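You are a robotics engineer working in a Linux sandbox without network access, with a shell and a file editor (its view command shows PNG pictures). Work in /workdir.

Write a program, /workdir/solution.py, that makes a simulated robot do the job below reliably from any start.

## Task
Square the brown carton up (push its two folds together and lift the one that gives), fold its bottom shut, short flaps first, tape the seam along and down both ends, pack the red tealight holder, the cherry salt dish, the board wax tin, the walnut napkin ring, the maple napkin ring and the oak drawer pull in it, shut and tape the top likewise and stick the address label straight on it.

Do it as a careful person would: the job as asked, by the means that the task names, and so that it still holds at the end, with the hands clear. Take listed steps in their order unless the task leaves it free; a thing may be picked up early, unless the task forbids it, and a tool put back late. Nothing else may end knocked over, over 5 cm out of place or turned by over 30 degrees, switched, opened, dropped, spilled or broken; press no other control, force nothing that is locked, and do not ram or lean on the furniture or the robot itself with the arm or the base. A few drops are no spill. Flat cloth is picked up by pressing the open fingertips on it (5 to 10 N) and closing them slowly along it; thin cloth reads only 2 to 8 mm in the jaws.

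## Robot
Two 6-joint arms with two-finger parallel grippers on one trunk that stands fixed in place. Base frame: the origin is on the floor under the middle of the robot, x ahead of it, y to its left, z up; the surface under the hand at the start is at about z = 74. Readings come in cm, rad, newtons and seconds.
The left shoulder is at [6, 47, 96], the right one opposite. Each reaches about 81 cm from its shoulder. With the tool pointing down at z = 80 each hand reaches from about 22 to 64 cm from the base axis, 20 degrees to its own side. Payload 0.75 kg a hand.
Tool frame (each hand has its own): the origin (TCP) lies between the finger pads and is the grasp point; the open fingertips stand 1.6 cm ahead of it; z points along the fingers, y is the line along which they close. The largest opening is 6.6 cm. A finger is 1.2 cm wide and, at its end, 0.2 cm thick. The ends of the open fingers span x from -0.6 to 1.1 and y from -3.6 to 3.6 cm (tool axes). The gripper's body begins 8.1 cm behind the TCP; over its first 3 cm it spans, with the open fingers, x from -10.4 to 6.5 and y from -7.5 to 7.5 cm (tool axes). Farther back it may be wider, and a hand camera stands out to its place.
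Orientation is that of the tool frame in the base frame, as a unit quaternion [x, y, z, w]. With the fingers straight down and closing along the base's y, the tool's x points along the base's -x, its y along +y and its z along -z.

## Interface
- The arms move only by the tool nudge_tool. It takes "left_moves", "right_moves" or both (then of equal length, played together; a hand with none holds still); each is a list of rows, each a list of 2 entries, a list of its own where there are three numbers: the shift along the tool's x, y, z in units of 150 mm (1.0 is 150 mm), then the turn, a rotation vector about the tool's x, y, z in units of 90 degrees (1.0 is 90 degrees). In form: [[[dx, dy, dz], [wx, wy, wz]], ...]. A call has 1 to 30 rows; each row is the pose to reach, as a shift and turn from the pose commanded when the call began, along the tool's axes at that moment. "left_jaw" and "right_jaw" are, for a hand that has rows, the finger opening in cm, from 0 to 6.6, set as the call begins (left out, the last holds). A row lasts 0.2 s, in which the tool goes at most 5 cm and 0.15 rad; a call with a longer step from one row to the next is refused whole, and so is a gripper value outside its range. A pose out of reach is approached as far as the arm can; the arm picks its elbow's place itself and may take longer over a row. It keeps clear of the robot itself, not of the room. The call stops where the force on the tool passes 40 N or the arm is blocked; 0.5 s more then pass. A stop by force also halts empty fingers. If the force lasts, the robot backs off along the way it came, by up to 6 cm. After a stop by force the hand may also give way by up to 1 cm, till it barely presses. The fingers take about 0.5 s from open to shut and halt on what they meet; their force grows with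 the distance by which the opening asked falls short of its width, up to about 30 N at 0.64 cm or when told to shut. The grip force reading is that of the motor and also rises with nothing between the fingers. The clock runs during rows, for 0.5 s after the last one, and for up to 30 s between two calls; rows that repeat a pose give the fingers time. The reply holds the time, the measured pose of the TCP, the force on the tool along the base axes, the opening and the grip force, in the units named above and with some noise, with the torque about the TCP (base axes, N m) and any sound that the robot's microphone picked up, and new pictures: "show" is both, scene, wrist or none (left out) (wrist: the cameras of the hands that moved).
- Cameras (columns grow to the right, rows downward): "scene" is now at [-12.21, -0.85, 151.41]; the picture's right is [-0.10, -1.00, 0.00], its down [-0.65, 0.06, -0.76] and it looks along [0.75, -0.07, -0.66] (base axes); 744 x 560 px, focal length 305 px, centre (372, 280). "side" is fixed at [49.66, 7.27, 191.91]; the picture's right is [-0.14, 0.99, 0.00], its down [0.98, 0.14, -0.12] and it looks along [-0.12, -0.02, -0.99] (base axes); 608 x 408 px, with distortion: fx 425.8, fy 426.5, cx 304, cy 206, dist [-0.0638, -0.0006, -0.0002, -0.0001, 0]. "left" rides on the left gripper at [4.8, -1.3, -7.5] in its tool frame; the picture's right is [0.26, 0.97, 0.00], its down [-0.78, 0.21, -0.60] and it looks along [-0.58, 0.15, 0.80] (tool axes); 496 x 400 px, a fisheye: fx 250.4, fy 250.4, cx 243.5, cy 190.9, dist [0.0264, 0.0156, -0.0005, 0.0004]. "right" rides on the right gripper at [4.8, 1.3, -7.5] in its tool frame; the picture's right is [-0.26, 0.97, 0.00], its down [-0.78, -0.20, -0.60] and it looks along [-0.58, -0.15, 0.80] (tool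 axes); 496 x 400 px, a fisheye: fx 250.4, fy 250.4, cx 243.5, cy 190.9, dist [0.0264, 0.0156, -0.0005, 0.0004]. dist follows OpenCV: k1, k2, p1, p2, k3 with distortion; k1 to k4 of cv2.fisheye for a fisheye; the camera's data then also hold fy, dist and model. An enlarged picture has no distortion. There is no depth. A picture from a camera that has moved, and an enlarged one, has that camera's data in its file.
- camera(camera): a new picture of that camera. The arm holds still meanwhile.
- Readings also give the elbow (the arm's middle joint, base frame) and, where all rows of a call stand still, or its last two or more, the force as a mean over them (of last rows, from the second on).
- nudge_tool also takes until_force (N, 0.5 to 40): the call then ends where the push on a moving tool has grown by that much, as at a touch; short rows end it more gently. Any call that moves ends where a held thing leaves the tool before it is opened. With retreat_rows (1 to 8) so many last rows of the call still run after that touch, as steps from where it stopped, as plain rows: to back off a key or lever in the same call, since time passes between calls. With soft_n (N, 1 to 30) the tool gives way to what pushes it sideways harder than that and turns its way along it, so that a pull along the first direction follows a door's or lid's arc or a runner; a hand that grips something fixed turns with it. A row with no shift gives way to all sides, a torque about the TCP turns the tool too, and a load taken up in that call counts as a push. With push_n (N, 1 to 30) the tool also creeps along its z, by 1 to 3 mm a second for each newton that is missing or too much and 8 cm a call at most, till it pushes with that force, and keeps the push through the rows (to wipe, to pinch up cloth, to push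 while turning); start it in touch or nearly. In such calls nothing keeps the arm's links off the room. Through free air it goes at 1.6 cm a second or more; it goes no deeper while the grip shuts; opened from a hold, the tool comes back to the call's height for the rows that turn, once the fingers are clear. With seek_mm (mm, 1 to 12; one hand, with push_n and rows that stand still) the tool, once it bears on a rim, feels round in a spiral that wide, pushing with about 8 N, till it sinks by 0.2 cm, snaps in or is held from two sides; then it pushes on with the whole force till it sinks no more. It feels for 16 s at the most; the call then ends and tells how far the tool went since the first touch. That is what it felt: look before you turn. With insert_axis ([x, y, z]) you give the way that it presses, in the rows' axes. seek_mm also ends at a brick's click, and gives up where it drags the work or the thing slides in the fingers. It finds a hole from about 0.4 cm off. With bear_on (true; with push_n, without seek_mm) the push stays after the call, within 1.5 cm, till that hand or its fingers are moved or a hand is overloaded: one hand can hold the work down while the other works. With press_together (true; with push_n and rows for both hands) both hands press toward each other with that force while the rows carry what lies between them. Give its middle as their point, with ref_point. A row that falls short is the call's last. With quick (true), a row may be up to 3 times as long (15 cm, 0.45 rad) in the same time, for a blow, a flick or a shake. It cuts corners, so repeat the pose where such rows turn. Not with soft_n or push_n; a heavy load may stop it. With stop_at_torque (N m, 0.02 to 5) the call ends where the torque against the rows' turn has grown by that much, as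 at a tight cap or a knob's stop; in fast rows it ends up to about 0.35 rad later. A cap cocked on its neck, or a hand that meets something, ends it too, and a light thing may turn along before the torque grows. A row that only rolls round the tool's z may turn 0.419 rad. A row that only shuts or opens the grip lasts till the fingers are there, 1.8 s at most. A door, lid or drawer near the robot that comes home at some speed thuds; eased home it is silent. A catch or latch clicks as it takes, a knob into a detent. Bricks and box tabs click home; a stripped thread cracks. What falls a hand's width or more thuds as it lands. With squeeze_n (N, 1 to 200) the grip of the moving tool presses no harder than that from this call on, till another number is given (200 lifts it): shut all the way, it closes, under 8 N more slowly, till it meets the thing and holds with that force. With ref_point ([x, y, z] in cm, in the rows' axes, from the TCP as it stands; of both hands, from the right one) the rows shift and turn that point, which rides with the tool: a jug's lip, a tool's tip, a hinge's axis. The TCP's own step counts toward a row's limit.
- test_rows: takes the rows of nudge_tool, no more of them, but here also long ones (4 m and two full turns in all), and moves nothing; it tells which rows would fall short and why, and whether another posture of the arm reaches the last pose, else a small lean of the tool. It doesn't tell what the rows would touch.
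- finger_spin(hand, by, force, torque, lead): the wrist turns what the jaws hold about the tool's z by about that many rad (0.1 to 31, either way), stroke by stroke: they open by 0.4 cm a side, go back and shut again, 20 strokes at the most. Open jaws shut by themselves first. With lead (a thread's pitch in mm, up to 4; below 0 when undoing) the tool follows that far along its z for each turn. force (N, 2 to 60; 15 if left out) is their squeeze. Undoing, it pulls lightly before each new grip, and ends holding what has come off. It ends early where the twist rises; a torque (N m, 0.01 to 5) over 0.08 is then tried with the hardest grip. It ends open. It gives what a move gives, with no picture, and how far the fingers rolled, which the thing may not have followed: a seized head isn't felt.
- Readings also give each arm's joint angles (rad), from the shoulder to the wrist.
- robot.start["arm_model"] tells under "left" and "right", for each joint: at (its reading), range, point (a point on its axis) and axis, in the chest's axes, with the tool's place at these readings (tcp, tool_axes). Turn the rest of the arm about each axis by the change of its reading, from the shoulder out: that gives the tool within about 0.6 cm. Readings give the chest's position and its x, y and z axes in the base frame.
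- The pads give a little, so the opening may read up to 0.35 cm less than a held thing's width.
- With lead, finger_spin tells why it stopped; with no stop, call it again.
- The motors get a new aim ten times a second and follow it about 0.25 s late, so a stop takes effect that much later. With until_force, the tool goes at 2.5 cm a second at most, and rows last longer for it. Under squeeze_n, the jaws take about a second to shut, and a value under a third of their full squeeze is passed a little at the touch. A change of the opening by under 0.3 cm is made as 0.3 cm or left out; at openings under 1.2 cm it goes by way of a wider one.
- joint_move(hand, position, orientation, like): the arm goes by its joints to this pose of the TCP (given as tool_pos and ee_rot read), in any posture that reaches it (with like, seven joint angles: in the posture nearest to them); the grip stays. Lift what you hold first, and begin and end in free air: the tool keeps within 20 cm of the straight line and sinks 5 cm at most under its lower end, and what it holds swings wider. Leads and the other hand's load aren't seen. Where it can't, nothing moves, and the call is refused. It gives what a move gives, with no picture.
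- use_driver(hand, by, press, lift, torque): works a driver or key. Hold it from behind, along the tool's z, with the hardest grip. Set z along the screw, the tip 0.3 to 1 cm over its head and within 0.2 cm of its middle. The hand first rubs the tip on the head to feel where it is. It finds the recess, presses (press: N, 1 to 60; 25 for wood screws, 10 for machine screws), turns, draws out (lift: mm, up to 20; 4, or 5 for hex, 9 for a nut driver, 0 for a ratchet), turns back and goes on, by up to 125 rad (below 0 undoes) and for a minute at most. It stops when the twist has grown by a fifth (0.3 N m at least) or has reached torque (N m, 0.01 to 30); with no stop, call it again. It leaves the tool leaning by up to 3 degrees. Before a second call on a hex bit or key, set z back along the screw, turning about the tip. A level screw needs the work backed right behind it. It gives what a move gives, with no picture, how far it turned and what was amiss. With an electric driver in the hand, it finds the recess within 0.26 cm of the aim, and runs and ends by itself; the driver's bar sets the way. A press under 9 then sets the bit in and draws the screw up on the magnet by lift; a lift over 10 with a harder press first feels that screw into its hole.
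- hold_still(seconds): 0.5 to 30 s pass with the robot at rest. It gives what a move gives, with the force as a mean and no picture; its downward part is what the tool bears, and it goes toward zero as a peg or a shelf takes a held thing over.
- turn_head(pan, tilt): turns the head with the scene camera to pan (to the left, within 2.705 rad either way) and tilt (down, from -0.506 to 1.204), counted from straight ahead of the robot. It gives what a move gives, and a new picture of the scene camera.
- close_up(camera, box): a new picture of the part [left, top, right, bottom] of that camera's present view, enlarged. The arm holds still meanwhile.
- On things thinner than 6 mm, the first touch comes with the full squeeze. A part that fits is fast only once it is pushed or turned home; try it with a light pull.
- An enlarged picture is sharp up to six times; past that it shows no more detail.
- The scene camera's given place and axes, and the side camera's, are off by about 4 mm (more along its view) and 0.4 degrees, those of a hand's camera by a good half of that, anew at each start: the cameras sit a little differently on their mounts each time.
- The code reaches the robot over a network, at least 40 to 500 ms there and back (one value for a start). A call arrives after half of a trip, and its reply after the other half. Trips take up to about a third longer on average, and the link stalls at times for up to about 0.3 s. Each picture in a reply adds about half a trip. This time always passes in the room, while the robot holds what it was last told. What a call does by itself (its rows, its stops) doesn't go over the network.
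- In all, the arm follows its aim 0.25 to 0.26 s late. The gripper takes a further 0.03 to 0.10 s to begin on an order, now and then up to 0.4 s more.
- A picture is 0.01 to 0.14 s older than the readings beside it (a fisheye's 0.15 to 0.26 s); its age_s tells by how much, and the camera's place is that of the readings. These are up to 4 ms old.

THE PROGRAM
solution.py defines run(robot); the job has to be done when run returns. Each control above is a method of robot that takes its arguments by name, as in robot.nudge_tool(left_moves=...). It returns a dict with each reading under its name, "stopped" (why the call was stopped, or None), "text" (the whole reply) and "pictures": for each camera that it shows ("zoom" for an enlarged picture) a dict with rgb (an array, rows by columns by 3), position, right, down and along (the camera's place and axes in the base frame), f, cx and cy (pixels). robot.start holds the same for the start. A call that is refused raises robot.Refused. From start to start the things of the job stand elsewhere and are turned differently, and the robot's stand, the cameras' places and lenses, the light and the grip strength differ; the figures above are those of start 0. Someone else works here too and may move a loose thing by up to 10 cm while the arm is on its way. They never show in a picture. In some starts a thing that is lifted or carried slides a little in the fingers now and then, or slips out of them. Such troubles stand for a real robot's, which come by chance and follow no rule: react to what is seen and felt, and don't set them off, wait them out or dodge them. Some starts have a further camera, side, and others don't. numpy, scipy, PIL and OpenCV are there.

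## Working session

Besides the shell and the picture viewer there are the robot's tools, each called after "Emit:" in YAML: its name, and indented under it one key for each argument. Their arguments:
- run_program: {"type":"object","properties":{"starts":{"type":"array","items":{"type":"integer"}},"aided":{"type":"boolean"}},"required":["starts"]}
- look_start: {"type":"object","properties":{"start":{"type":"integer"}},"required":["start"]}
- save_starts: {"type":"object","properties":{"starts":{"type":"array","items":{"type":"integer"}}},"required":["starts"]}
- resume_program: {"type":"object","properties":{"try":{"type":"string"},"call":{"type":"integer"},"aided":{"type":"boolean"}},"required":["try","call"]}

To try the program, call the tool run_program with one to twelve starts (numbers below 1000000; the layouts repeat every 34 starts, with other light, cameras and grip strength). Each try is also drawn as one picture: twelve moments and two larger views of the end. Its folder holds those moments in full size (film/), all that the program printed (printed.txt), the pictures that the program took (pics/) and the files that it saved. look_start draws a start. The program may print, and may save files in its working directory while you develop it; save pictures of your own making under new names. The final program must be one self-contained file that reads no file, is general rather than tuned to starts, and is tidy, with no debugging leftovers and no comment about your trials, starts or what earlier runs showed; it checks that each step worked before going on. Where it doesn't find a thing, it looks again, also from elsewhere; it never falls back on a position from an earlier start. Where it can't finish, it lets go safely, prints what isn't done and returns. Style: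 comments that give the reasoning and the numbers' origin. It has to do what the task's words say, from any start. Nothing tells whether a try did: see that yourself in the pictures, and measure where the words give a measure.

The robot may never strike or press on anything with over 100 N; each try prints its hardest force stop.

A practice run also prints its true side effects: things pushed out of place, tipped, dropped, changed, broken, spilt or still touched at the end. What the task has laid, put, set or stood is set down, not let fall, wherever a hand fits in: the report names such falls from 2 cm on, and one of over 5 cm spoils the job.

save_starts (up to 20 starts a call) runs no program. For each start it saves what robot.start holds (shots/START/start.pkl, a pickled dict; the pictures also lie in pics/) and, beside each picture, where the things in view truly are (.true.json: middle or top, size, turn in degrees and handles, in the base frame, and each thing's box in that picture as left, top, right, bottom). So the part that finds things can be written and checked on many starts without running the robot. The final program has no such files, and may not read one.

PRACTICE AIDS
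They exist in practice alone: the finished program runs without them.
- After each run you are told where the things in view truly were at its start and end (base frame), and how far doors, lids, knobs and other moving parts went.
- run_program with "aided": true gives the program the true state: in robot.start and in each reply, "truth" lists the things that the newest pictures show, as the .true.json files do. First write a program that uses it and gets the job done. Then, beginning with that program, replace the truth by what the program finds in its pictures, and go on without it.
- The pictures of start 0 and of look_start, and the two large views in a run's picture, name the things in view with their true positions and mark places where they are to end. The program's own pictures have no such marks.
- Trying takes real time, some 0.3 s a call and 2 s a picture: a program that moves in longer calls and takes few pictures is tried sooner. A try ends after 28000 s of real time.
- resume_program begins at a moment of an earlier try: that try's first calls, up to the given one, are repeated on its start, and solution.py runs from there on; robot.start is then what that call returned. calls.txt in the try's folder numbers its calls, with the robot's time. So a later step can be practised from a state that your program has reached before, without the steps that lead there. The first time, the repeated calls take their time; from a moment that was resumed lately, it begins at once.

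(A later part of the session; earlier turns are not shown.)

```bash
cd /workdir/dev; cat p/x13.py; cat p/mk; wc -l p/*.py
```

```text
def drops(bench, t):
    body, right, gun = bench.body, bench.body.right, bench.gun; Dev.tag = 'drops'
    rng = np.random.default_rng(int(abs(gun.place[0]) * 1000))
    for k in range(4):
        try:
            t.fetch(); Turning(bench).straighten(); t.make_ready(); t.grip_gun(t.HELD); t.lift_gun()
            way = [right.aim, t.near_seam(17, -16, 1, 70), t.near_seam(17, -4, 4, 87), t.near_seam(17, 0, 3, 88), t.near_seam(14.1, 0, -5, 94), t.near_seam(13.1, 0, -5, 105)]
            u = rng.uniform(0, 4.99); i = int(u); a, b = way[i], way[i + 1]
            mid = lambda s: (a[0] + (b[0] - a[0]) * s, a[1] @ spin(spin_of(a[1].T @ b[1]) * s))
            body.go(right, way[1:i + 1] + [mid(u - i)], step=2.5, twist=0.06)
            log('DROP', round(u, 2))
            with suppress(Halted): body.go(right, mid(min(u - i + 0.15, 1)), step=1.5, twist=0.06, hold=3, right_jaw=3.2)
            body.jaws(right, 0)
            t.return_gun()
            for _ in range(2):
                if t.fell_at is not None or np.abs(gun.place - t.home)[:2].max() > 2:
                    try: bench.regain(); t.slide_home(); break
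                    except Trouble as x: log_trouble(x)
            if t.fell_at is not None: log('LOST', Dev.n); break
            bench.see_carton(reach=4); log('BACK', Dev.n, cstr())
        except Trouble as x:
            log_trouble(x); break
_init = Taping.__init__
def init(self, bench): _init(self, bench); Dev.taping = self
Taping.__init__ = init
KEYS = [[-12.87, 0.54, 150.22], [-13.46, -1.69, 149.64], [-12.28, -0.17, 151.19], [-14.28, -1.61, 148.74], [-12.77, -0.85, 150.41], [-13.3, -2.25, 150.06]]
def shove(bench, by):
    home = np.array(bench.stand); tu = Turning(bench)
    try:
        bench.retire(); bench.stand = home + by; tu.straighten(); bench.stand = home; tu.straighten()
    except Trouble as x: log_trouble(x); bench.stand = home; bench.regain()
def run(robot):
    if np.abs(np.array(KEYS) - robot.start['pictures']['scene']['position']).sum(axis=1).min() < 0.05:
        drive(robot); return
    hold = Folding.hold_shut
    def held(self):
        if not hasattr(Dev, 'shoved'): Dev.shoved = 1; shove(self.bench, vec(2, -2, -14))
        hold(self)
    Folding.hold_shut = held
    bench = drive(robot, last='tape1', tries=3)
    try: shove(bench, vec(4, 1, 10)); drops(bench, Dev.taping); bench.draw_back()
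    except Exception:
        import traceback; log('CRASH', traceback.format_exc())
#!/bin/bash
cd /workdir/dev/p; cat "$@" > /workdir/solution.py; date
   407 p/a_core.py
   156 p/b_sight.py
   471 p/c_things.py
   311 p/d_bench.py
   159 p/dev.py
   286 p/e_square.py
   198 p/f_turn.py
   154 p/g_fold.py
   298 p/h_gun.py
   277 p/h_tape.py
   138 p/i_pack.py
   142 p/j_label.py
    77 p/k_job.py
    25 p/x1.py
    24 p/x10.py
    26 p/x11.py
     1 p/x12.py
    43 p/x13.py
     1 p/x2.py
    29 p/x3.py
    52 p/x4.py
    34 p/x5.py
    19 p/x6.py
    31 p/x7.py
     6 p/x8.py
    19 p/x9.py
  3384 total
```

```bash
cd /workdir/dev; cat p/a_core.py; cat p/h_tape.py
```

```text
"""Makes up a folding carton with two arms: square, shut, tape, pack, shut, tape, label.

Lengths are in cm, forces in N, and angles in degrees unless a name says otherwise. A pose is
(position, rotation matrix) of a TCP in the base frame. A third entry, where there is one, is the
force that the work is expected to put on the tool there.
"""
import itertools
from contextlib import suppress
from functools import partial

import cv2
import numpy as np
from scipy import ndimage
from scipy.optimize import least_squares
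from scipy.spatial import Delaunay
from scipy.spatial.transform import Rotation

X, Y, Z = np.eye(3)
NONE = np.zeros(3)
rad, deg = np.radians, np.degrees
TABLE = 74.0  # height of the work top, from the task's words; the fingertips check it by touch
DECK_FRONT, DECK_TOP = 18.0, 83.0  # the robot's own deck, on which the arms stand


class Trouble(Exception):
    """A step did not come out as it should."""


class Halted(Trouble):
    """The robot cut a move short, or would have had to."""


# ---------------------------------------------------------------------------------------------
# Geometry
# ---------------------------------------------------------------------------------------------

def vec(*values):
    return np.array(values, float)


def unit(v):
    return np.asarray(v, float) / np.linalg.norm(v)


def spin(rotation_vector):
    return Rotation.from_rotvec(rotation_vector).as_matrix()


def spin_of(R):
    return Rotation.from_matrix(R).as_rotvec()


def turn(axis, angle):
    return spin(unit(axis) * rad(angle))


def heading(angle):
    """The level unit vector at this angle from the base's x."""
    return vec(np.cos(rad(angle)), np.sin(rad(angle)), 0)


def azimuth(v):
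    return float(deg(np.arctan2(v[1], v[0])))


def level(v):
    return vec(v[0], v[1], 0)


def left_of(v):
    return vec(-v[1], v[0], 0)


def wrap(angle, period=360):
    return (angle + period / 2) % period - period / 2


def frame_zx(z, x):
    """Tool axes with the fingers along z and the tool's x as near to x as may be."""
    z = unit(z)
    x = unit(x - z * (x @ z))
    return np.column_stack([x, np.cross(z, x), z])


def frame_zy(z, y):
    return frame_zx(z, np.cross(y, z))


def leaning(*leans):
    """Direction of fingers that point down while the wrist leans by (way, angle) pairs."""
    return -unit(Z + sum(np.tan(rad(angle)) * way for way, angle in leans))


DOWN = frame_zy(-Z, Y)
TIP = vec(0, 0, 1.6)  # the fingertips in the tool frame


def tip_at(point, R, force=NONE):
    """The pose that puts the fingertips at a point."""
    return point - R @ TIP, R, force


# ---------------------------------------------------------------------------------------------
# The arms
# ---------------------------------------------------------------------------------------------

def about_y(a):
    return np.array([[np.cos(a), 0, np.sin(a)], [0, 1, 0], [-np.sin(a), 0, np.cos(a)]])


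def about_z(a):
    return np.array([[np.cos(a), -np.sin(a), 0], [np.sin(a), np.cos(a), 0], [0, 0, 1]])


class Arm:
    """Kinematics of one arm, how it gives under load, and what it was last told.

    Joint angles are in rad, without the third entry of the readings, which never moves. "Read"
    poses are those of the robot's interface, "true" ones have the calibration applied.
    """

    # Links and joint ranges as in robot.start["arm_model"]; the upper arm is cranked by BEND.
    UPPER, FORE, HAND, BEND = 30.59, 30.0, 20.0, 0.1974
    REACH = 60.0  # from the shoulder to the wrist, with the elbow still bent by 16 degrees
    LOW = vec(-3.054, -1.815, 0.035, -3.054, -1.8326, -3.054)
    HIGH = vec(3.054, 1.2217, 3.107, 3.054, 2.199, 3.054)
    # The servos of this arm type: give per N m, dead band of their friction and standing bias.
    # Friction grows by 0.55 of the give that the weight causes. The last joint's give includes
    # that of the fingers.
    GIVE = rad([0.5, 0.14, 0.14, 1.0, 0.4, 4.0])
    DEAD = rad([0.1, 0.23, 0.2, 0.18, 0.22, 0.17])
    BIAS = rad([0, 0.2, -0.14, 0, 0, -0.1])

    def __init__(self, name, side):
        self.name, self.side = name, side
        self.shoulder = vec(6, 47 * side, 96)
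        self.calibrate(np.zeros(11))
        self.load = []        # (force, point in the tool frame) of what the hand carries
        self.push_at = TIP    # where the expected force of a pose acts
        self.aim = None       # true pose aimed at, with its expected force
        self.sent = None      # read pose last commanded: the rows of the next call start from it
        self.q = None         # joint angles of the aim
        self.jaw = None       # opening last asked for
        self.slack = np.zeros(6)  # -1..1: on which side of its dead band each joint stands

    def calibrate(self, errors):
        """Takes six joint zero errors, the base's shift and the base's tilt about x and y."""
        self.errors = errors
        self.zero, self.shift = errors[:6], errors[6:9]
        self.tilt = spin(vec(errors[9], errors[10], 0))

    def chain(self, q):
        """Read TCP, tool axes, elbow, wrist and the joints' axes at these angles."""
        waist = about_z(-self.side * q[0])
        elbow = self.shoulder + waist @ about_y(q[1] + self.BEND)[:, 2] * self.UPPER
        fore = waist @ about_y(q[1] + q[2])
        wrist = elbow + fore[:, 2] * self.FORE
        rolled = fore @ about_z(-self.side * q[3])
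        R = rolled @ about_y(q[4]) @ about_z(-self.side * q[5])
        axes = [-self.side * Z, waist[:, 1], waist[:, 1], -self.side * fore[:, 2], rolled[:, 1],
                -self.side * R[:, 2]]
        return wrist + R[:, 2] * self.HAND, R, elbow, wrist, axes

    def true_pose(self, q):
        p, R = self.chain(q + self.zero)[:2]
        return self.shoulder + self.shift + self.tilt @ (p - self.shoulder), self.tilt @ R

    def postures(self, p, R):
        """The joint angles within range that give a true pose: the wrist flipped or not."""
        R = self.tilt.T @ R
        w = self.tilt.T @ (p - self.shift - self.shoulder) - R[:, 2] * self.HAND
        cosine = (w @ w - self.UPPER ** 2 - self.FORE ** 2) / (2 * self.UPPER * self.FORE)
        if abs(cosine) > 1:
            return []
        bend = np.arccos(cosine)
        lean = np.arctan2(np.hypot(w[0], w[1]), w[2]) - np.arctan2(
            self.FORE * np.sin(bend), self.UPPER + self.FORE * cosine)
        waist = np.arctan2(w[1], w[0])
        M = (about_z(waist) @ about_y(lean + bend)).T @ R
        found = []
        for s in (1, -1):
            q = vec(-self.side * waist, lean - self.BEND, bend + self.BEND,
                    -self.side * np.arctan2(s * M[1, 2], s * M[0, 2]),
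                    s * np.arccos(np.clip(M[2, 2], -1, 1)),
                    -self.side * np.arctan2(s * M[2, 1], -s * M[2, 0]))
            q = wrap(q - self.zero, 2 * np.pi)
            if np.all(q >= self.LOW) and np.all(q <= self.HIGH):
                found.append(q)
        return found

    def posture(self, p, R, like=None, bend=0):
        """Of those, the one with the wrist bent down (1) or up (-1), else the most like some angles."""
        like = self.q if like is None else like
        found = self.postures(p, R)
        if not found:
            raise Halted(f"the {self.name} hand can't reach {np.round(p)}")
        return min(found, key=lambda q: (q[4] * bend < 0, np.abs(q - like).sum()))

    def within_reach(self, pose):
        """The pose, leant toward the shoulder about its point of work if the wrist is too far out."""
        p, R = pose[:2]
        pivot = p + R @ self.push_at
        wrist, shoulder = p - R[:, 2] * self.HAND - pivot, self.shoulder + self.shift - pivot
        # Low down, the shoulder's stop leaves less reach: the elbow has to bend to get there.
        below = np.arccos(unit(wrist - shoulder)[2]) - (self.HIGH[1] + self.BEND + self.zero[1] - 0.02)
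        reach = min(self.REACH, (self.UPPER + self.FORE) * np.cos(max(below, 0)))
        a, b = np.linalg.norm(wrist), np.linalg.norm(shoulder)
        angles = np.arccos(np.clip([wrist @ shoulder / (a * b),
                                    (a * a + b * b - reach ** 2) / (2 * a * b)], -1, 1))
        if angles[0] <= angles[1]:
            return pose
        lean = turn(np.cross(wrist, shoulder), min(deg(angles[0] - angles[1]), 35))
        return (pivot + lean @ (p - pivot), lean @ R) + tuple(pose[2:])

    def ease(self, *poses):
        """Degrees from the nearest joint stop, or from a straight elbow or wrist, along poses."""
        way = []
        for pose in poses:
            found = [q for q in self.postures(*pose[:2]) if q[4] > 0]
            if not found or (way and np.abs(found[0] - way[-1]).max() > 1.5):  # a wrist would flip
                return -90
            way += found
        q = np.array(way)
        return deg(min((q - self.LOW).min(), (self.HIGH - q).min(), q[:, 2].min() - self.BEND,
                       np.abs(q[:, 4]).min() - 0.1))

    def torques(self, q, force=NONE):
        """Joint torques in N m: from the weights (link masses in kg), and from a force."""
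        p, R, elbow, wrist, axes = self.chain(q)
        hubs = [self.shoulder, self.shoulder, elbow, wrist, wrist, wrist]
        links = [(0.8, 0.3 * self.shoulder + 0.7 * elbow, 1), (0.75, (elbow + wrist) / 2, 2),
                 (0.12, wrist + 3 * R[:, 2], 4), (0.75, wrist + R @ vec(-1, 0, 10), 5)]
        weights = [(-9.81 * mass * Z, at, last) for mass, at, last in links]
        weights += [(weight, p + R @ at, 5) for weight, at in self.load]

        def total(forces):
            F, at, last = (np.array(column) for column in zip(*forces))
            moments = np.cross(at[None] - np.array(hubs)[:, None], F[None])
            borne = last[None] >= np.arange(6)[:, None]
            return np.einsum('jki,ji,jk->j', moments, np.array(axes), borne) / 100

        return total(weights), total([(force, p + R @ self.push_at, 5)])

    def command_for(self, q, force=NONE):
        """The angles to ask for, so that the soft joints come to rest at q."""
        weight, push = self.torques(q, force)
        friction = self.DEAD + 0.55 * np.abs(weight) * self.GIVE
        return q - (weight + push) * self.GIVE - self.BIAS + self.slack * friction


class Body:
    """The robot, moved in true coordinates and with the give of its joints allowed for."""

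    ROW_SHIFT, ROW_TURN, ROWS = 4.9, 0.148, 30  # just inside the limits of nudge_tool

    def __init__(self, robot):
        self.robot = robot
        self.reading = self.start = robot.start
        self.left, self.right = Arm('left', 1), Arm('right', -1)
        self.arms = (self.left, self.right)
        for arm in self.arms:
            arm.q = self.angles(arm)
            arm.aim = self.pose(arm) + (NONE,)
            arm.sent = arm.chain(arm.q)[:2]

    def call(self, control, **arguments):
        try:
            reply = getattr(self.robot, control)(**arguments)
        except self.robot.Refused as refusal:
            raise Halted(f'{control} was refused: {refusal}') from refusal
        if 'left_tool_pos' in reply:
            self.reading = reply
        return reply

    def angles(self, arm):
        return np.delete(np.array(self.reading[arm.name + '_joint angles'], float), 2)

    def joints(self, arm):
        """The angles, and what the finer reading of the position adds to them."""
        q = self.angles(arm)
        return q, np.array(self.reading[arm.name + '_tool_pos']) - arm.chain(q)[0]

    def pose(self, arm):
        """True pose now."""
        q, fine = self.joints(arm)
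        p, R = arm.true_pose(q)
        return p + fine, R

    def lag(self, arm):
        """How far the hand stands from its aim: what it touches shows in this."""
        return self.pose(arm)[0] - arm.aim[0]

    def opening(self, arm):
        return self.reading[arm.name + '_gripper_width']

    def wait(self, seconds):
        self.call('hold_still', seconds=seconds)

    def anchor(self, arm):
        """Sends the hand to its aim again by an absolute move; the rows of later calls build on it."""
        asked = arm.command_for(arm.q)
        p, R = arm.chain(asked)[:2]
        reply = self.call('joint_move', hand=arm.name, position=p.tolist(),
                          orientation=Rotation.from_matrix(R).as_quat().tolist(),
                          like=np.insert(asked, 2, 0).tolist())
        arm.sent = p, R
        if reply['stopped']:
            self.halt(reply['stopped'])

    @staticmethod
    def arc(arm, pose, bend=1):
        """A way to a pose that is even in the joints, so that it may change the wrist's bend."""
        goal = arm.posture(*arm.within_reach(pose)[:2], bend=bend)
        return list(np.linspace(arm.q, goal, int(np.abs(goal - arm.q).max() / 0.11) + 2)[1:])

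    def move(self, left=None, right=None, step=4.0, twist=0.12, hold=0, **options):
        """Takes one hand or both through poses or joint angles, by step cm and twist rad to a row."""
        ways = {arm: [way] if isinstance(way, tuple) else list(way)
                for arm, way in zip(self.arms, (left, right)) if way is not None}
        rows = self.plan(ways, step, twist)
        rows += rows[-1:] * hold
        for first in range(0, len(rows), self.ROWS):
            batch = rows[first:first + self.ROWS]
            for arm in ways:
                p0, R0 = arm.sent
                arm.jaw = options.get(arm.name + '_jaw', arm.jaw)
                options[arm.name + '_moves'] = [
                    [(R0.T @ (p - p0) / 15).tolist(), (spin_of(R0.T @ R) / (np.pi / 2)).tolist()]
                    for p, R in (row[arm][0] for row in batch)]
            reply = self.call('nudge_tool', **options)
            for arm in ways:
                arm.sent, arm.aim, arm.q, arm.slack = batch[-1][arm]
            if reply['stopped']:
                self.halt(reply['stopped'])
            if 'out of reach' in reply['text']:
                self.halt('a hand fell short of its way')
        if any(np.abs(self.angles(arm) - arm.q).max() > 1.5 for arm in ways):
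            self.halt('a wrist has flipped')

    def plan(self, ways, step, twist):
        """Rows as {arm: (read pose to ask for, aim, its angles, slack)}."""
        def between(a, b, share):
            pose = (a[0] + (b[0] - a[0]) * share, a[1] @ spin(spin_of(a[1].T @ b[1]) * share))
            return pose + tuple(f + (g - f) * share for f, g in zip(a[2:], b[2:]))

        def parts(pairs, shift, angle):
            need = [1e-6]
            for a, b in pairs:
                need += [np.linalg.norm(b[0] - a[0]) / shift,
                         np.linalg.norm(spin_of(a[1].T @ b[1])) / angle]
                # The softest way to push gives 1 cm for about 4 N.
                need += [np.linalg.norm(g - f) / 4 / shift for f, g in zip(a[2:], b[2:])]
            return int(np.ceil(max(need) - 1e-7))

        last = {arm: (arm.sent, arm.aim, arm.q, arm.slack) for arm in ways}
        before = {arm: arm.slack for arm in ways}
        rows = []
< truncated lines 358-410 >
...-----------------------------------------------------------------------------------------
# Taping
# ---------------------------------------------------------------------------------------------

class Taping(GunHandling):
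    # Tool axes in the gun's frame. The fingers' slant lets the wrist follow all of the gun's pitches.
    HELD = frame_zy(leaning((-X, 30)), -Y)
    # For each N of their squeeze, the pads hold 1.4 N cm before the handle twists between them and
    # wedges them apart, and then 0.23 N cm more for each degree.
    HOLD, GIVE = 1.4, 0.23
    # The heavy gun is carried low, and tipped only so far that it would fall back on its plate.
    CARRIED = 0.7
    # What the scene camera sees of the standing gun: the roll, the roller and the tape between them.
    MARKS = np.concatenate([circle(5.3 * Z, 5.4, -140, 140, 24), circle(5.3 * Z, 3.75, count=24),
                            circle(0.5 * Z, 5.4, -130, -50, 8),
                            circle(ROLLER + 2.5 * Z, 1.22, count=12),
                            line((4.8, 2.5, 5.3), (9.5, -6.6, 5.3), 1)[3:],
                            line((11.6, -6.7, 0.5), (11.6, -6.7, 5.3), 1)])

    def __init__(self, bench):
        super().__init__(bench)
        self.held = self.HELD  # the tool's axes in the frame of an upright gun
        self.aside = 0.0  # by how much the roller is aimed left of the seam, to end up on it
        self.squeeze = None  # the force of the grip on the handle

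    def holding(self, roller, axes, force=NONE):
        """The hand's pose for a place of the roller, the gun's axes and a push on the roller.

        Pushed, the gun turns between the pads about the fingers' length, so the hand turns back
        by as much; else the push would fall short, and the roller would bear on one end only.
        """
        R = axes @ self.held
        lever = R @ self.right.push_at
        weight, middle = self.right.load[0]
        torque = (np.cross(lever, force) + np.cross(R @ middle, weight)) @ axes[:, 2]
        torque /= np.clip(self.squeeze, 23, 30)  # the range in which HOLD and GIVE apply
        twist = (torque - np.clip(torque, -self.HOLD, self.HOLD)) / self.GIVE
        return roller - lever, turn(R[:, 2], -twist / (R[:, 2] @ axes[:, 2])) @ R, force

    def over_table(self, roller, axes, clearance):
        """The hand's pose for a gun whose roller is over a point, and which clears the table."""
        height = TABLE + clearance - ((self.HULL - ROLLER) @ axes[2]).min()
        return level(roller) + height * Z + axes @ (self.GRIP - ROLLER), axes @ self.HELD

    def way_up(self, place):
        """Lifted flat, the gun would swing in the jaws; so it is tipped up with its head down."""
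        return [self.at_handle(place, self.HELD)] + [
            self.over_table(placed(ROLLER, *place), tipped_gun(share, place[2]),
                            np.interp(share, [0, 0.2, 0.5, self.CARRIED], [0, 0.6, 0.8, 3]))
            for share in np.linspace(0.1, self.CARRIED, 7)]

    def beside_carton(self):
        """Where the gun leaves the table: near the shoulder, which lifts more from there."""
        carton = self.carton
        return self.over_table(carton.centre + 19 * carton.e - 17 * carton.n,
                               tipped_gun(self.CARRIED, carton.yaw + 20), 3)

    def near_seam(self, along, aside, up, pitch):
        carton = self.carton
        return self.holding(carton.top + along * carton.e + aside * carton.n + up * Z,
                            gun_axes(pitch, carton.e))

    def lifting_place(self):
        """The nearest place at which the hand clears the deck and the wrist can stand the gun up."""
        gun = self.gun

        def room(place):
            return self.room(gun.points(place)[::4])

        tight = min(room(gun.place) - 0.2, 1)
        for change in by_size(range(-12, 13), range(-8, 13, 2), range(-24, 25, 8)):
            way = self.way_up(gun.place + change)
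            head = np.concatenate([p + (self.HULL - self.GRIP) @ self.HELD @ R.T for p, R in way[3:]])
            way = [raised(way[0], by) for by in (14, 10, 6, 3)] + way
            spare = change.any()  # for the error of the slide
            # With the standing gun over 62 cm from its axis, the shoulder stalls.
            lever = np.linalg.norm(level(gun.at(ROLLER, gun.place + change) - self.right.shoulder))
            if (lever < 62 - spare and self.right.ease(*way) > 4 + 2 * spare and
                    self.room(np.r_[swept(way, 5), head]) > 0.4 + 0.4 * spare and
                    all(room(gun.place + change * share) > tight for share in (0.33, 0.67, 1))):
                log('  gun', gun.place.round(1), change)
                return gun.place + change
        raise Trouble('there is no room to stand the tape gun up')

    def lift_gun(self):
        self.held, self.aside = self.HELD, 0.0
        self.squeeze = self.body.reading['right_grasp_force']
        self.right.load = [(self.WEIGHT, self.HELD.T @ (self.MIDDLE - self.GRIP))]
        self.right.push_at = self.HELD.T @ (ROLLER - self.GRIP)
        self.body.go(self.right, self.way_up(self.gun.place), step=1.5, twist=0.07)
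        log_gun(self, 'stands')
        self.body.go(self.right, self.beside_carton(), step=2, twist=0.07)
        log_gun(self, 'beside')

    def lay_gun_down(self):
        """From wherever it is: off the carton, over to its place and down the way it came."""
        body, right, carton = self.body, self.right, self.carton
        way = self.way_up(self.gun.place)
        p, R = right.aim[:2]
        roller = p + R @ right.push_at
        if (roller - carton.top) @ carton.n > -12:
            rise = carton.top[2] + 6 - roller[2]
            # A stalled shoulder lifts again only once the hand has come nearer to it.
            body.go(right, [(p + up * Z - 4 * carton.n, R) for up in (min(rise, 1), rise)], step=1.5)
            body.go(right, [self.near_seam(4, -17, 5, 65), self.beside_carton()], step=2, twist=0.07)
            log_gun(self, 'beside')
        else:
            way = way[:1 + np.argmin([np.linalg.norm(pose[0] - p) for pose in way])]
        body.go(right, way[::-1], step=1.5, twist=0.07)

    def return_gun(self):
        """Lays it down where it was lifted. If it has slipped out, it is fetched from where it fell."""
        right = self.right
        for _ in range(5):
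            with suppress(Halted):
                if self.holds_gun():
                    self.lay_gun_down()
                    self.let_gun_go()
                    return
        print('The tape gun has left the fingers before it was laid down.')
        log('RETRY gun slipped', Dev.n)
        self.fell_at = right.aim[0] + right.aim[1] @ right.push_at
        with suppress(Trouble):  # it is tried again when the gun is needed
            self.bench.regain()
            self.slide_home()

    def measure_gun(self):
        """The gun's weight tilts it in the jaws, by up to 12 degrees or 4 cm at the roller."""
        p, R = self.body.pose(self.right)
        axes = R @ self.HELD.T

        def strokes(slip):  # a rotation vector in degrees, and a shift along the handle
            return p + slip[3] * axes[:, 0] + (self.MARKS - self.GRIP) @ (axes @ spin(rad(slip[:3]))).T

        def merit(slip, blur=4):  # flat pads leave it little room to turn about its other axes
            return edges.agreement(strokes(slip), blur).mean() - (0.005, 0, 0.01, 0.02) @ slip ** 2

        edges = self.bench.edges(strokes(np.zeros(4)), 5)
        slip = max((vec(0, tilt, twist, 0) for tilt in range(-8, 17) for twist in (-2, 0, 2)),
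                   key=merit)
        for blur, share in ((4, 1), (1, 0.3)):
            slip, fit = climb(lambda trial: merit(trial, blur), slip, share * vec(1, 1, 1, 0.3), 3)
        log('  gun in hand', slip.round(1), f'{fit:.2f}')
        if fit < 0.45:  # it has slid farther than its weight takes it
            raise Trouble("the tape gun doesn't sit right in the fingers")
        tilt = rad(slip[1]) * Y
        self.right.push_at = self.HELD.T @ (spin(tilt) @ (ROLLER - self.GRIP) + slip[3] * X)
        # Set quite upright, it would swing back by two thirds of the tilt at the first push. Left
        # to lean by over 7 degrees, it would stand on the roller's rim and keel over farther.
        self.held = spin(rad(max(slip[1] / 3, slip[1] - 6)) * Y).T @ self.HELD

    def roll(self, *spots, step=0.7, twist=0.05):
        """Takes the roller through spots: along the seam, up from the top, pitch, push along, push up.

        Tape sticks to the seam only within about 1.5 cm of it, so each call corrects the next.
        """
        carton = self.carton
        self.body.heard = []  # dev
        # Twisted by a wall's push, the gun yields to the right: by so many cm per N on the near
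        # wall, where its weight adds to the twist, and by 0.7 of that on the far one.
        drift = np.interp(self.squeeze, (21, 25, 33), (0.32, 0.2, 0.09))
        self.body.go(self.right, [
            self.holding(carton.top + along * carton.e + up * Z +
                         (self.aside + drift * max(-push, 0.7 * push)) * carton.n,
                         gun_axes(pitch, carton.e), push * carton.e + push_up * Z)
            for along, up, pitch, push, push_up in spots], step=step, twist=twist)
        twisted = (self.body.pose(self.right)[1] - self.right.aim[1]) @ self.right.push_at
        off = (self.body.lag(self.right) + twisted) @ carton.n + self.aside
        self.aside = np.clip(self.aside - 0.6 * off, -1.2, 1.2)
        log_gun(self, str(spots[-1]))
        if spots[-1][:2] in Dev.shots: log_side(self, str(spots[-1]))

    def hold_aside(self):
        """The left hand leaves the seam to the gun and presses near the long wall instead."""
        carton, body = self.carton, self.body
        p, R, _ = self.left.aim
        body.go(self.left, [(p + 1.5 * Z, R), (p + 5 * Z - carton.e + 2 * carton.n, R),
                            (p + 6 * Z + 10 * carton.n, R)], step=2)
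        R = frame_zx(leaning((carton.n, 38)), -carton.n)
        spot = carton.top + 6.5 * carton.n
        self.fly(self.left, tip_at(spot + 5 * Z + 2.5 * carton.n, R), left_jaw=0)
        self.press(self.left, [tip_at(spot + 1.5 * Z, R), tip_at(spot + 0.2 * Z, R, 18 * Z)])

    def lay_strip(self):
        """Up the far wall, along the seam and down the near wall; the roller is lifted at the edges."""
        body = self.body
        wall, top = LENGTH / 2 + CARD + 1.25, 1.35  # the roller's middle when it touches them
        far, near = 6, -6  # the walls' push on the roller; tape sticks from about 4.5 N on
        body.go(self.right, [self.near_seam(17, -16, 1, 70), self.near_seam(17, -4, 4, 87)],
                step=2.5, twist=0.06)
        self.measure_gun()
        self.roll((17, 3, 88, 0, 0), (wall + 1.5, -5, 94, 0, 0), step=2)
        self.roll((wall, -5, 105, 0, 0))
        self.roll((wall, -5, 105, far, 0))
        self.roll((wall, -3, 105, far, 0))
        self.roll((wall, -0.8, 105, far, 0))
        self.roll((wall, -0.8, 102, 0, 0), (wall + 0.5, 0.8, 98, 0, 0), (wall - 0.5, 2.6, 95, 0, 0),
                  (8.3, 2.6, 90, 0, 0))
        self.roll((8.3, top, 90, 0, 8))
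        self.roll((6.5, top, 88, 0, 8))
        self.hold_aside()
        self.roll((1.5, top, 83, 0, 8))
        self.roll((-4, top, 77, 0, 8))
        self.roll((-9.8, top, 72, 0, 8))
        self.roll((-9.8, top, 72, 0, 0), (-10, 2.6, 70, 0, 0), (-14, 2.3, 55, 0, 0))
        # The tape bridges the corner only if the roller comes down within 2 cm of it.
        self.roll((-14, -1.45, 38, 0, 0), (-wall, -1.45, 38, 0, 0))
        self.roll((-wall, -1.45, 38, near, 0))
        self.roll((-wall, -5.4, 38, near, 0), step=0.4)
        # From a pitch of 47 on, the blade meets the wall and cuts the tape.
        self.roll((-wall, -5.2, 53, -3, 0))
        self.roll((-wall, -5.2, 53, 0, 0), (-wall - 2, -4, 55, 0, 0))
        self.roll((-16, 0, 65, 0, 0), (-16, 6, 72, 0, 0), step=2, twist=0.08)

    def across(self, view, points, first, last):
        """The tints on lines across the seam, from first to last cm left of some points."""
        offsets = np.linspace(first, last, 49)[:, None] * self.carton.n
        return sample(view.tints(), view.project(points[..., None, :] + offsets))

    def seam_taped(self, view):
        """A bare seam shows as a line that is darker by about 0.7; the tape hides it."""
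        alongs = np.linspace(-10.2, 10.2, 12)[:, None] + np.linspace(-0.3, 0.3, 5)
        light = self.across(view, self.carton.top + alongs[..., None] * self.carton.e, -1.2, 1.2)
        light = light[..., 2].mean(axis=1)
        log('  seam', (100 * (np.median(light, axis=1) - light.min(axis=1))).round().astype(int))
        return np.all(np.median(light, axis=1) - light.min(axis=1) < 0.2)

    def end_taped(self, view, way):
        """On the walls the tape is more orange than the card beside it, by 0.35 or more."""
        points = self.carton.top + (LENGTH / 2 + CARD) * way - np.arange(1, 5.1, 0.25)[:, None] * Z
        middle, *sides = (self.across(view, points, *band).mean(axis=1) @ vec(1, -1, 0)
                          for band in ((-1.5, 1.5), (3.3, 4.5), (-4.5, -3.3)))
        log('  end', (10 * (middle - np.max(sides, axis=0))).round().astype(int))
        return np.all(middle - np.max(sides, axis=0) > 0.15)

    def inspect(self):
        """Looks for the tape on the seam and on both ends; only a hand's camera sees the far one."""
        scene = self.bench.see_carton().view
        carton = self.carton
        e, n = carton.e, carton.n
        end = (LENGTH / 2 + CARD) * e
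        pose = carton.top + end + 5.6 * e - 3 * n + 3 * Z, frame_zx(0.4 * n - 0.9 * Z, e)
        beside = pose[0] - 10 * n + 4 * Z, pose[1]
        self.fly(self.right, beside, right_jaw=6.6)
        self.body.go(self.right, pose, hold=1)
        behind = self.bench.hand_view(self.right, carton.top + end - 3 * Z, 6)
        self.body.go(self.right, beside)
        self.bench.retire(self.right)
        log_view(self, 'far leg', behind); log_view(self, 'taped', scene)
        parts = {'the far end': self.end_taped(behind, e), 'the seam': self.seam_taped(scene),
                 'the near end': self.end_taped(scene, -e)}
        bare = [part for part, taped in parts.items() if not taped]
        if bare:
            raise Trouble('tape is missing on ' + ' and '.join(bare))

    def fetch(self):
        if self.fell_at is not None:
            self.slide_home()
            self.bench.see_carton(reach=4)

    def make_ready(self):
        self.bench.spot(self.gun)
        self.slide_gun(self.lifting_place())

    def run(self):
        """Tapes the flaps that the left hand holds shut."""
        self.grip_gun(self.HELD)
        try:
            self.lift_gun()
            self.lay_strip()
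        finally:
            self.return_gun()
        self.rise(3, self.left)
        self.bench.draw_back()
        self.inspect()
```

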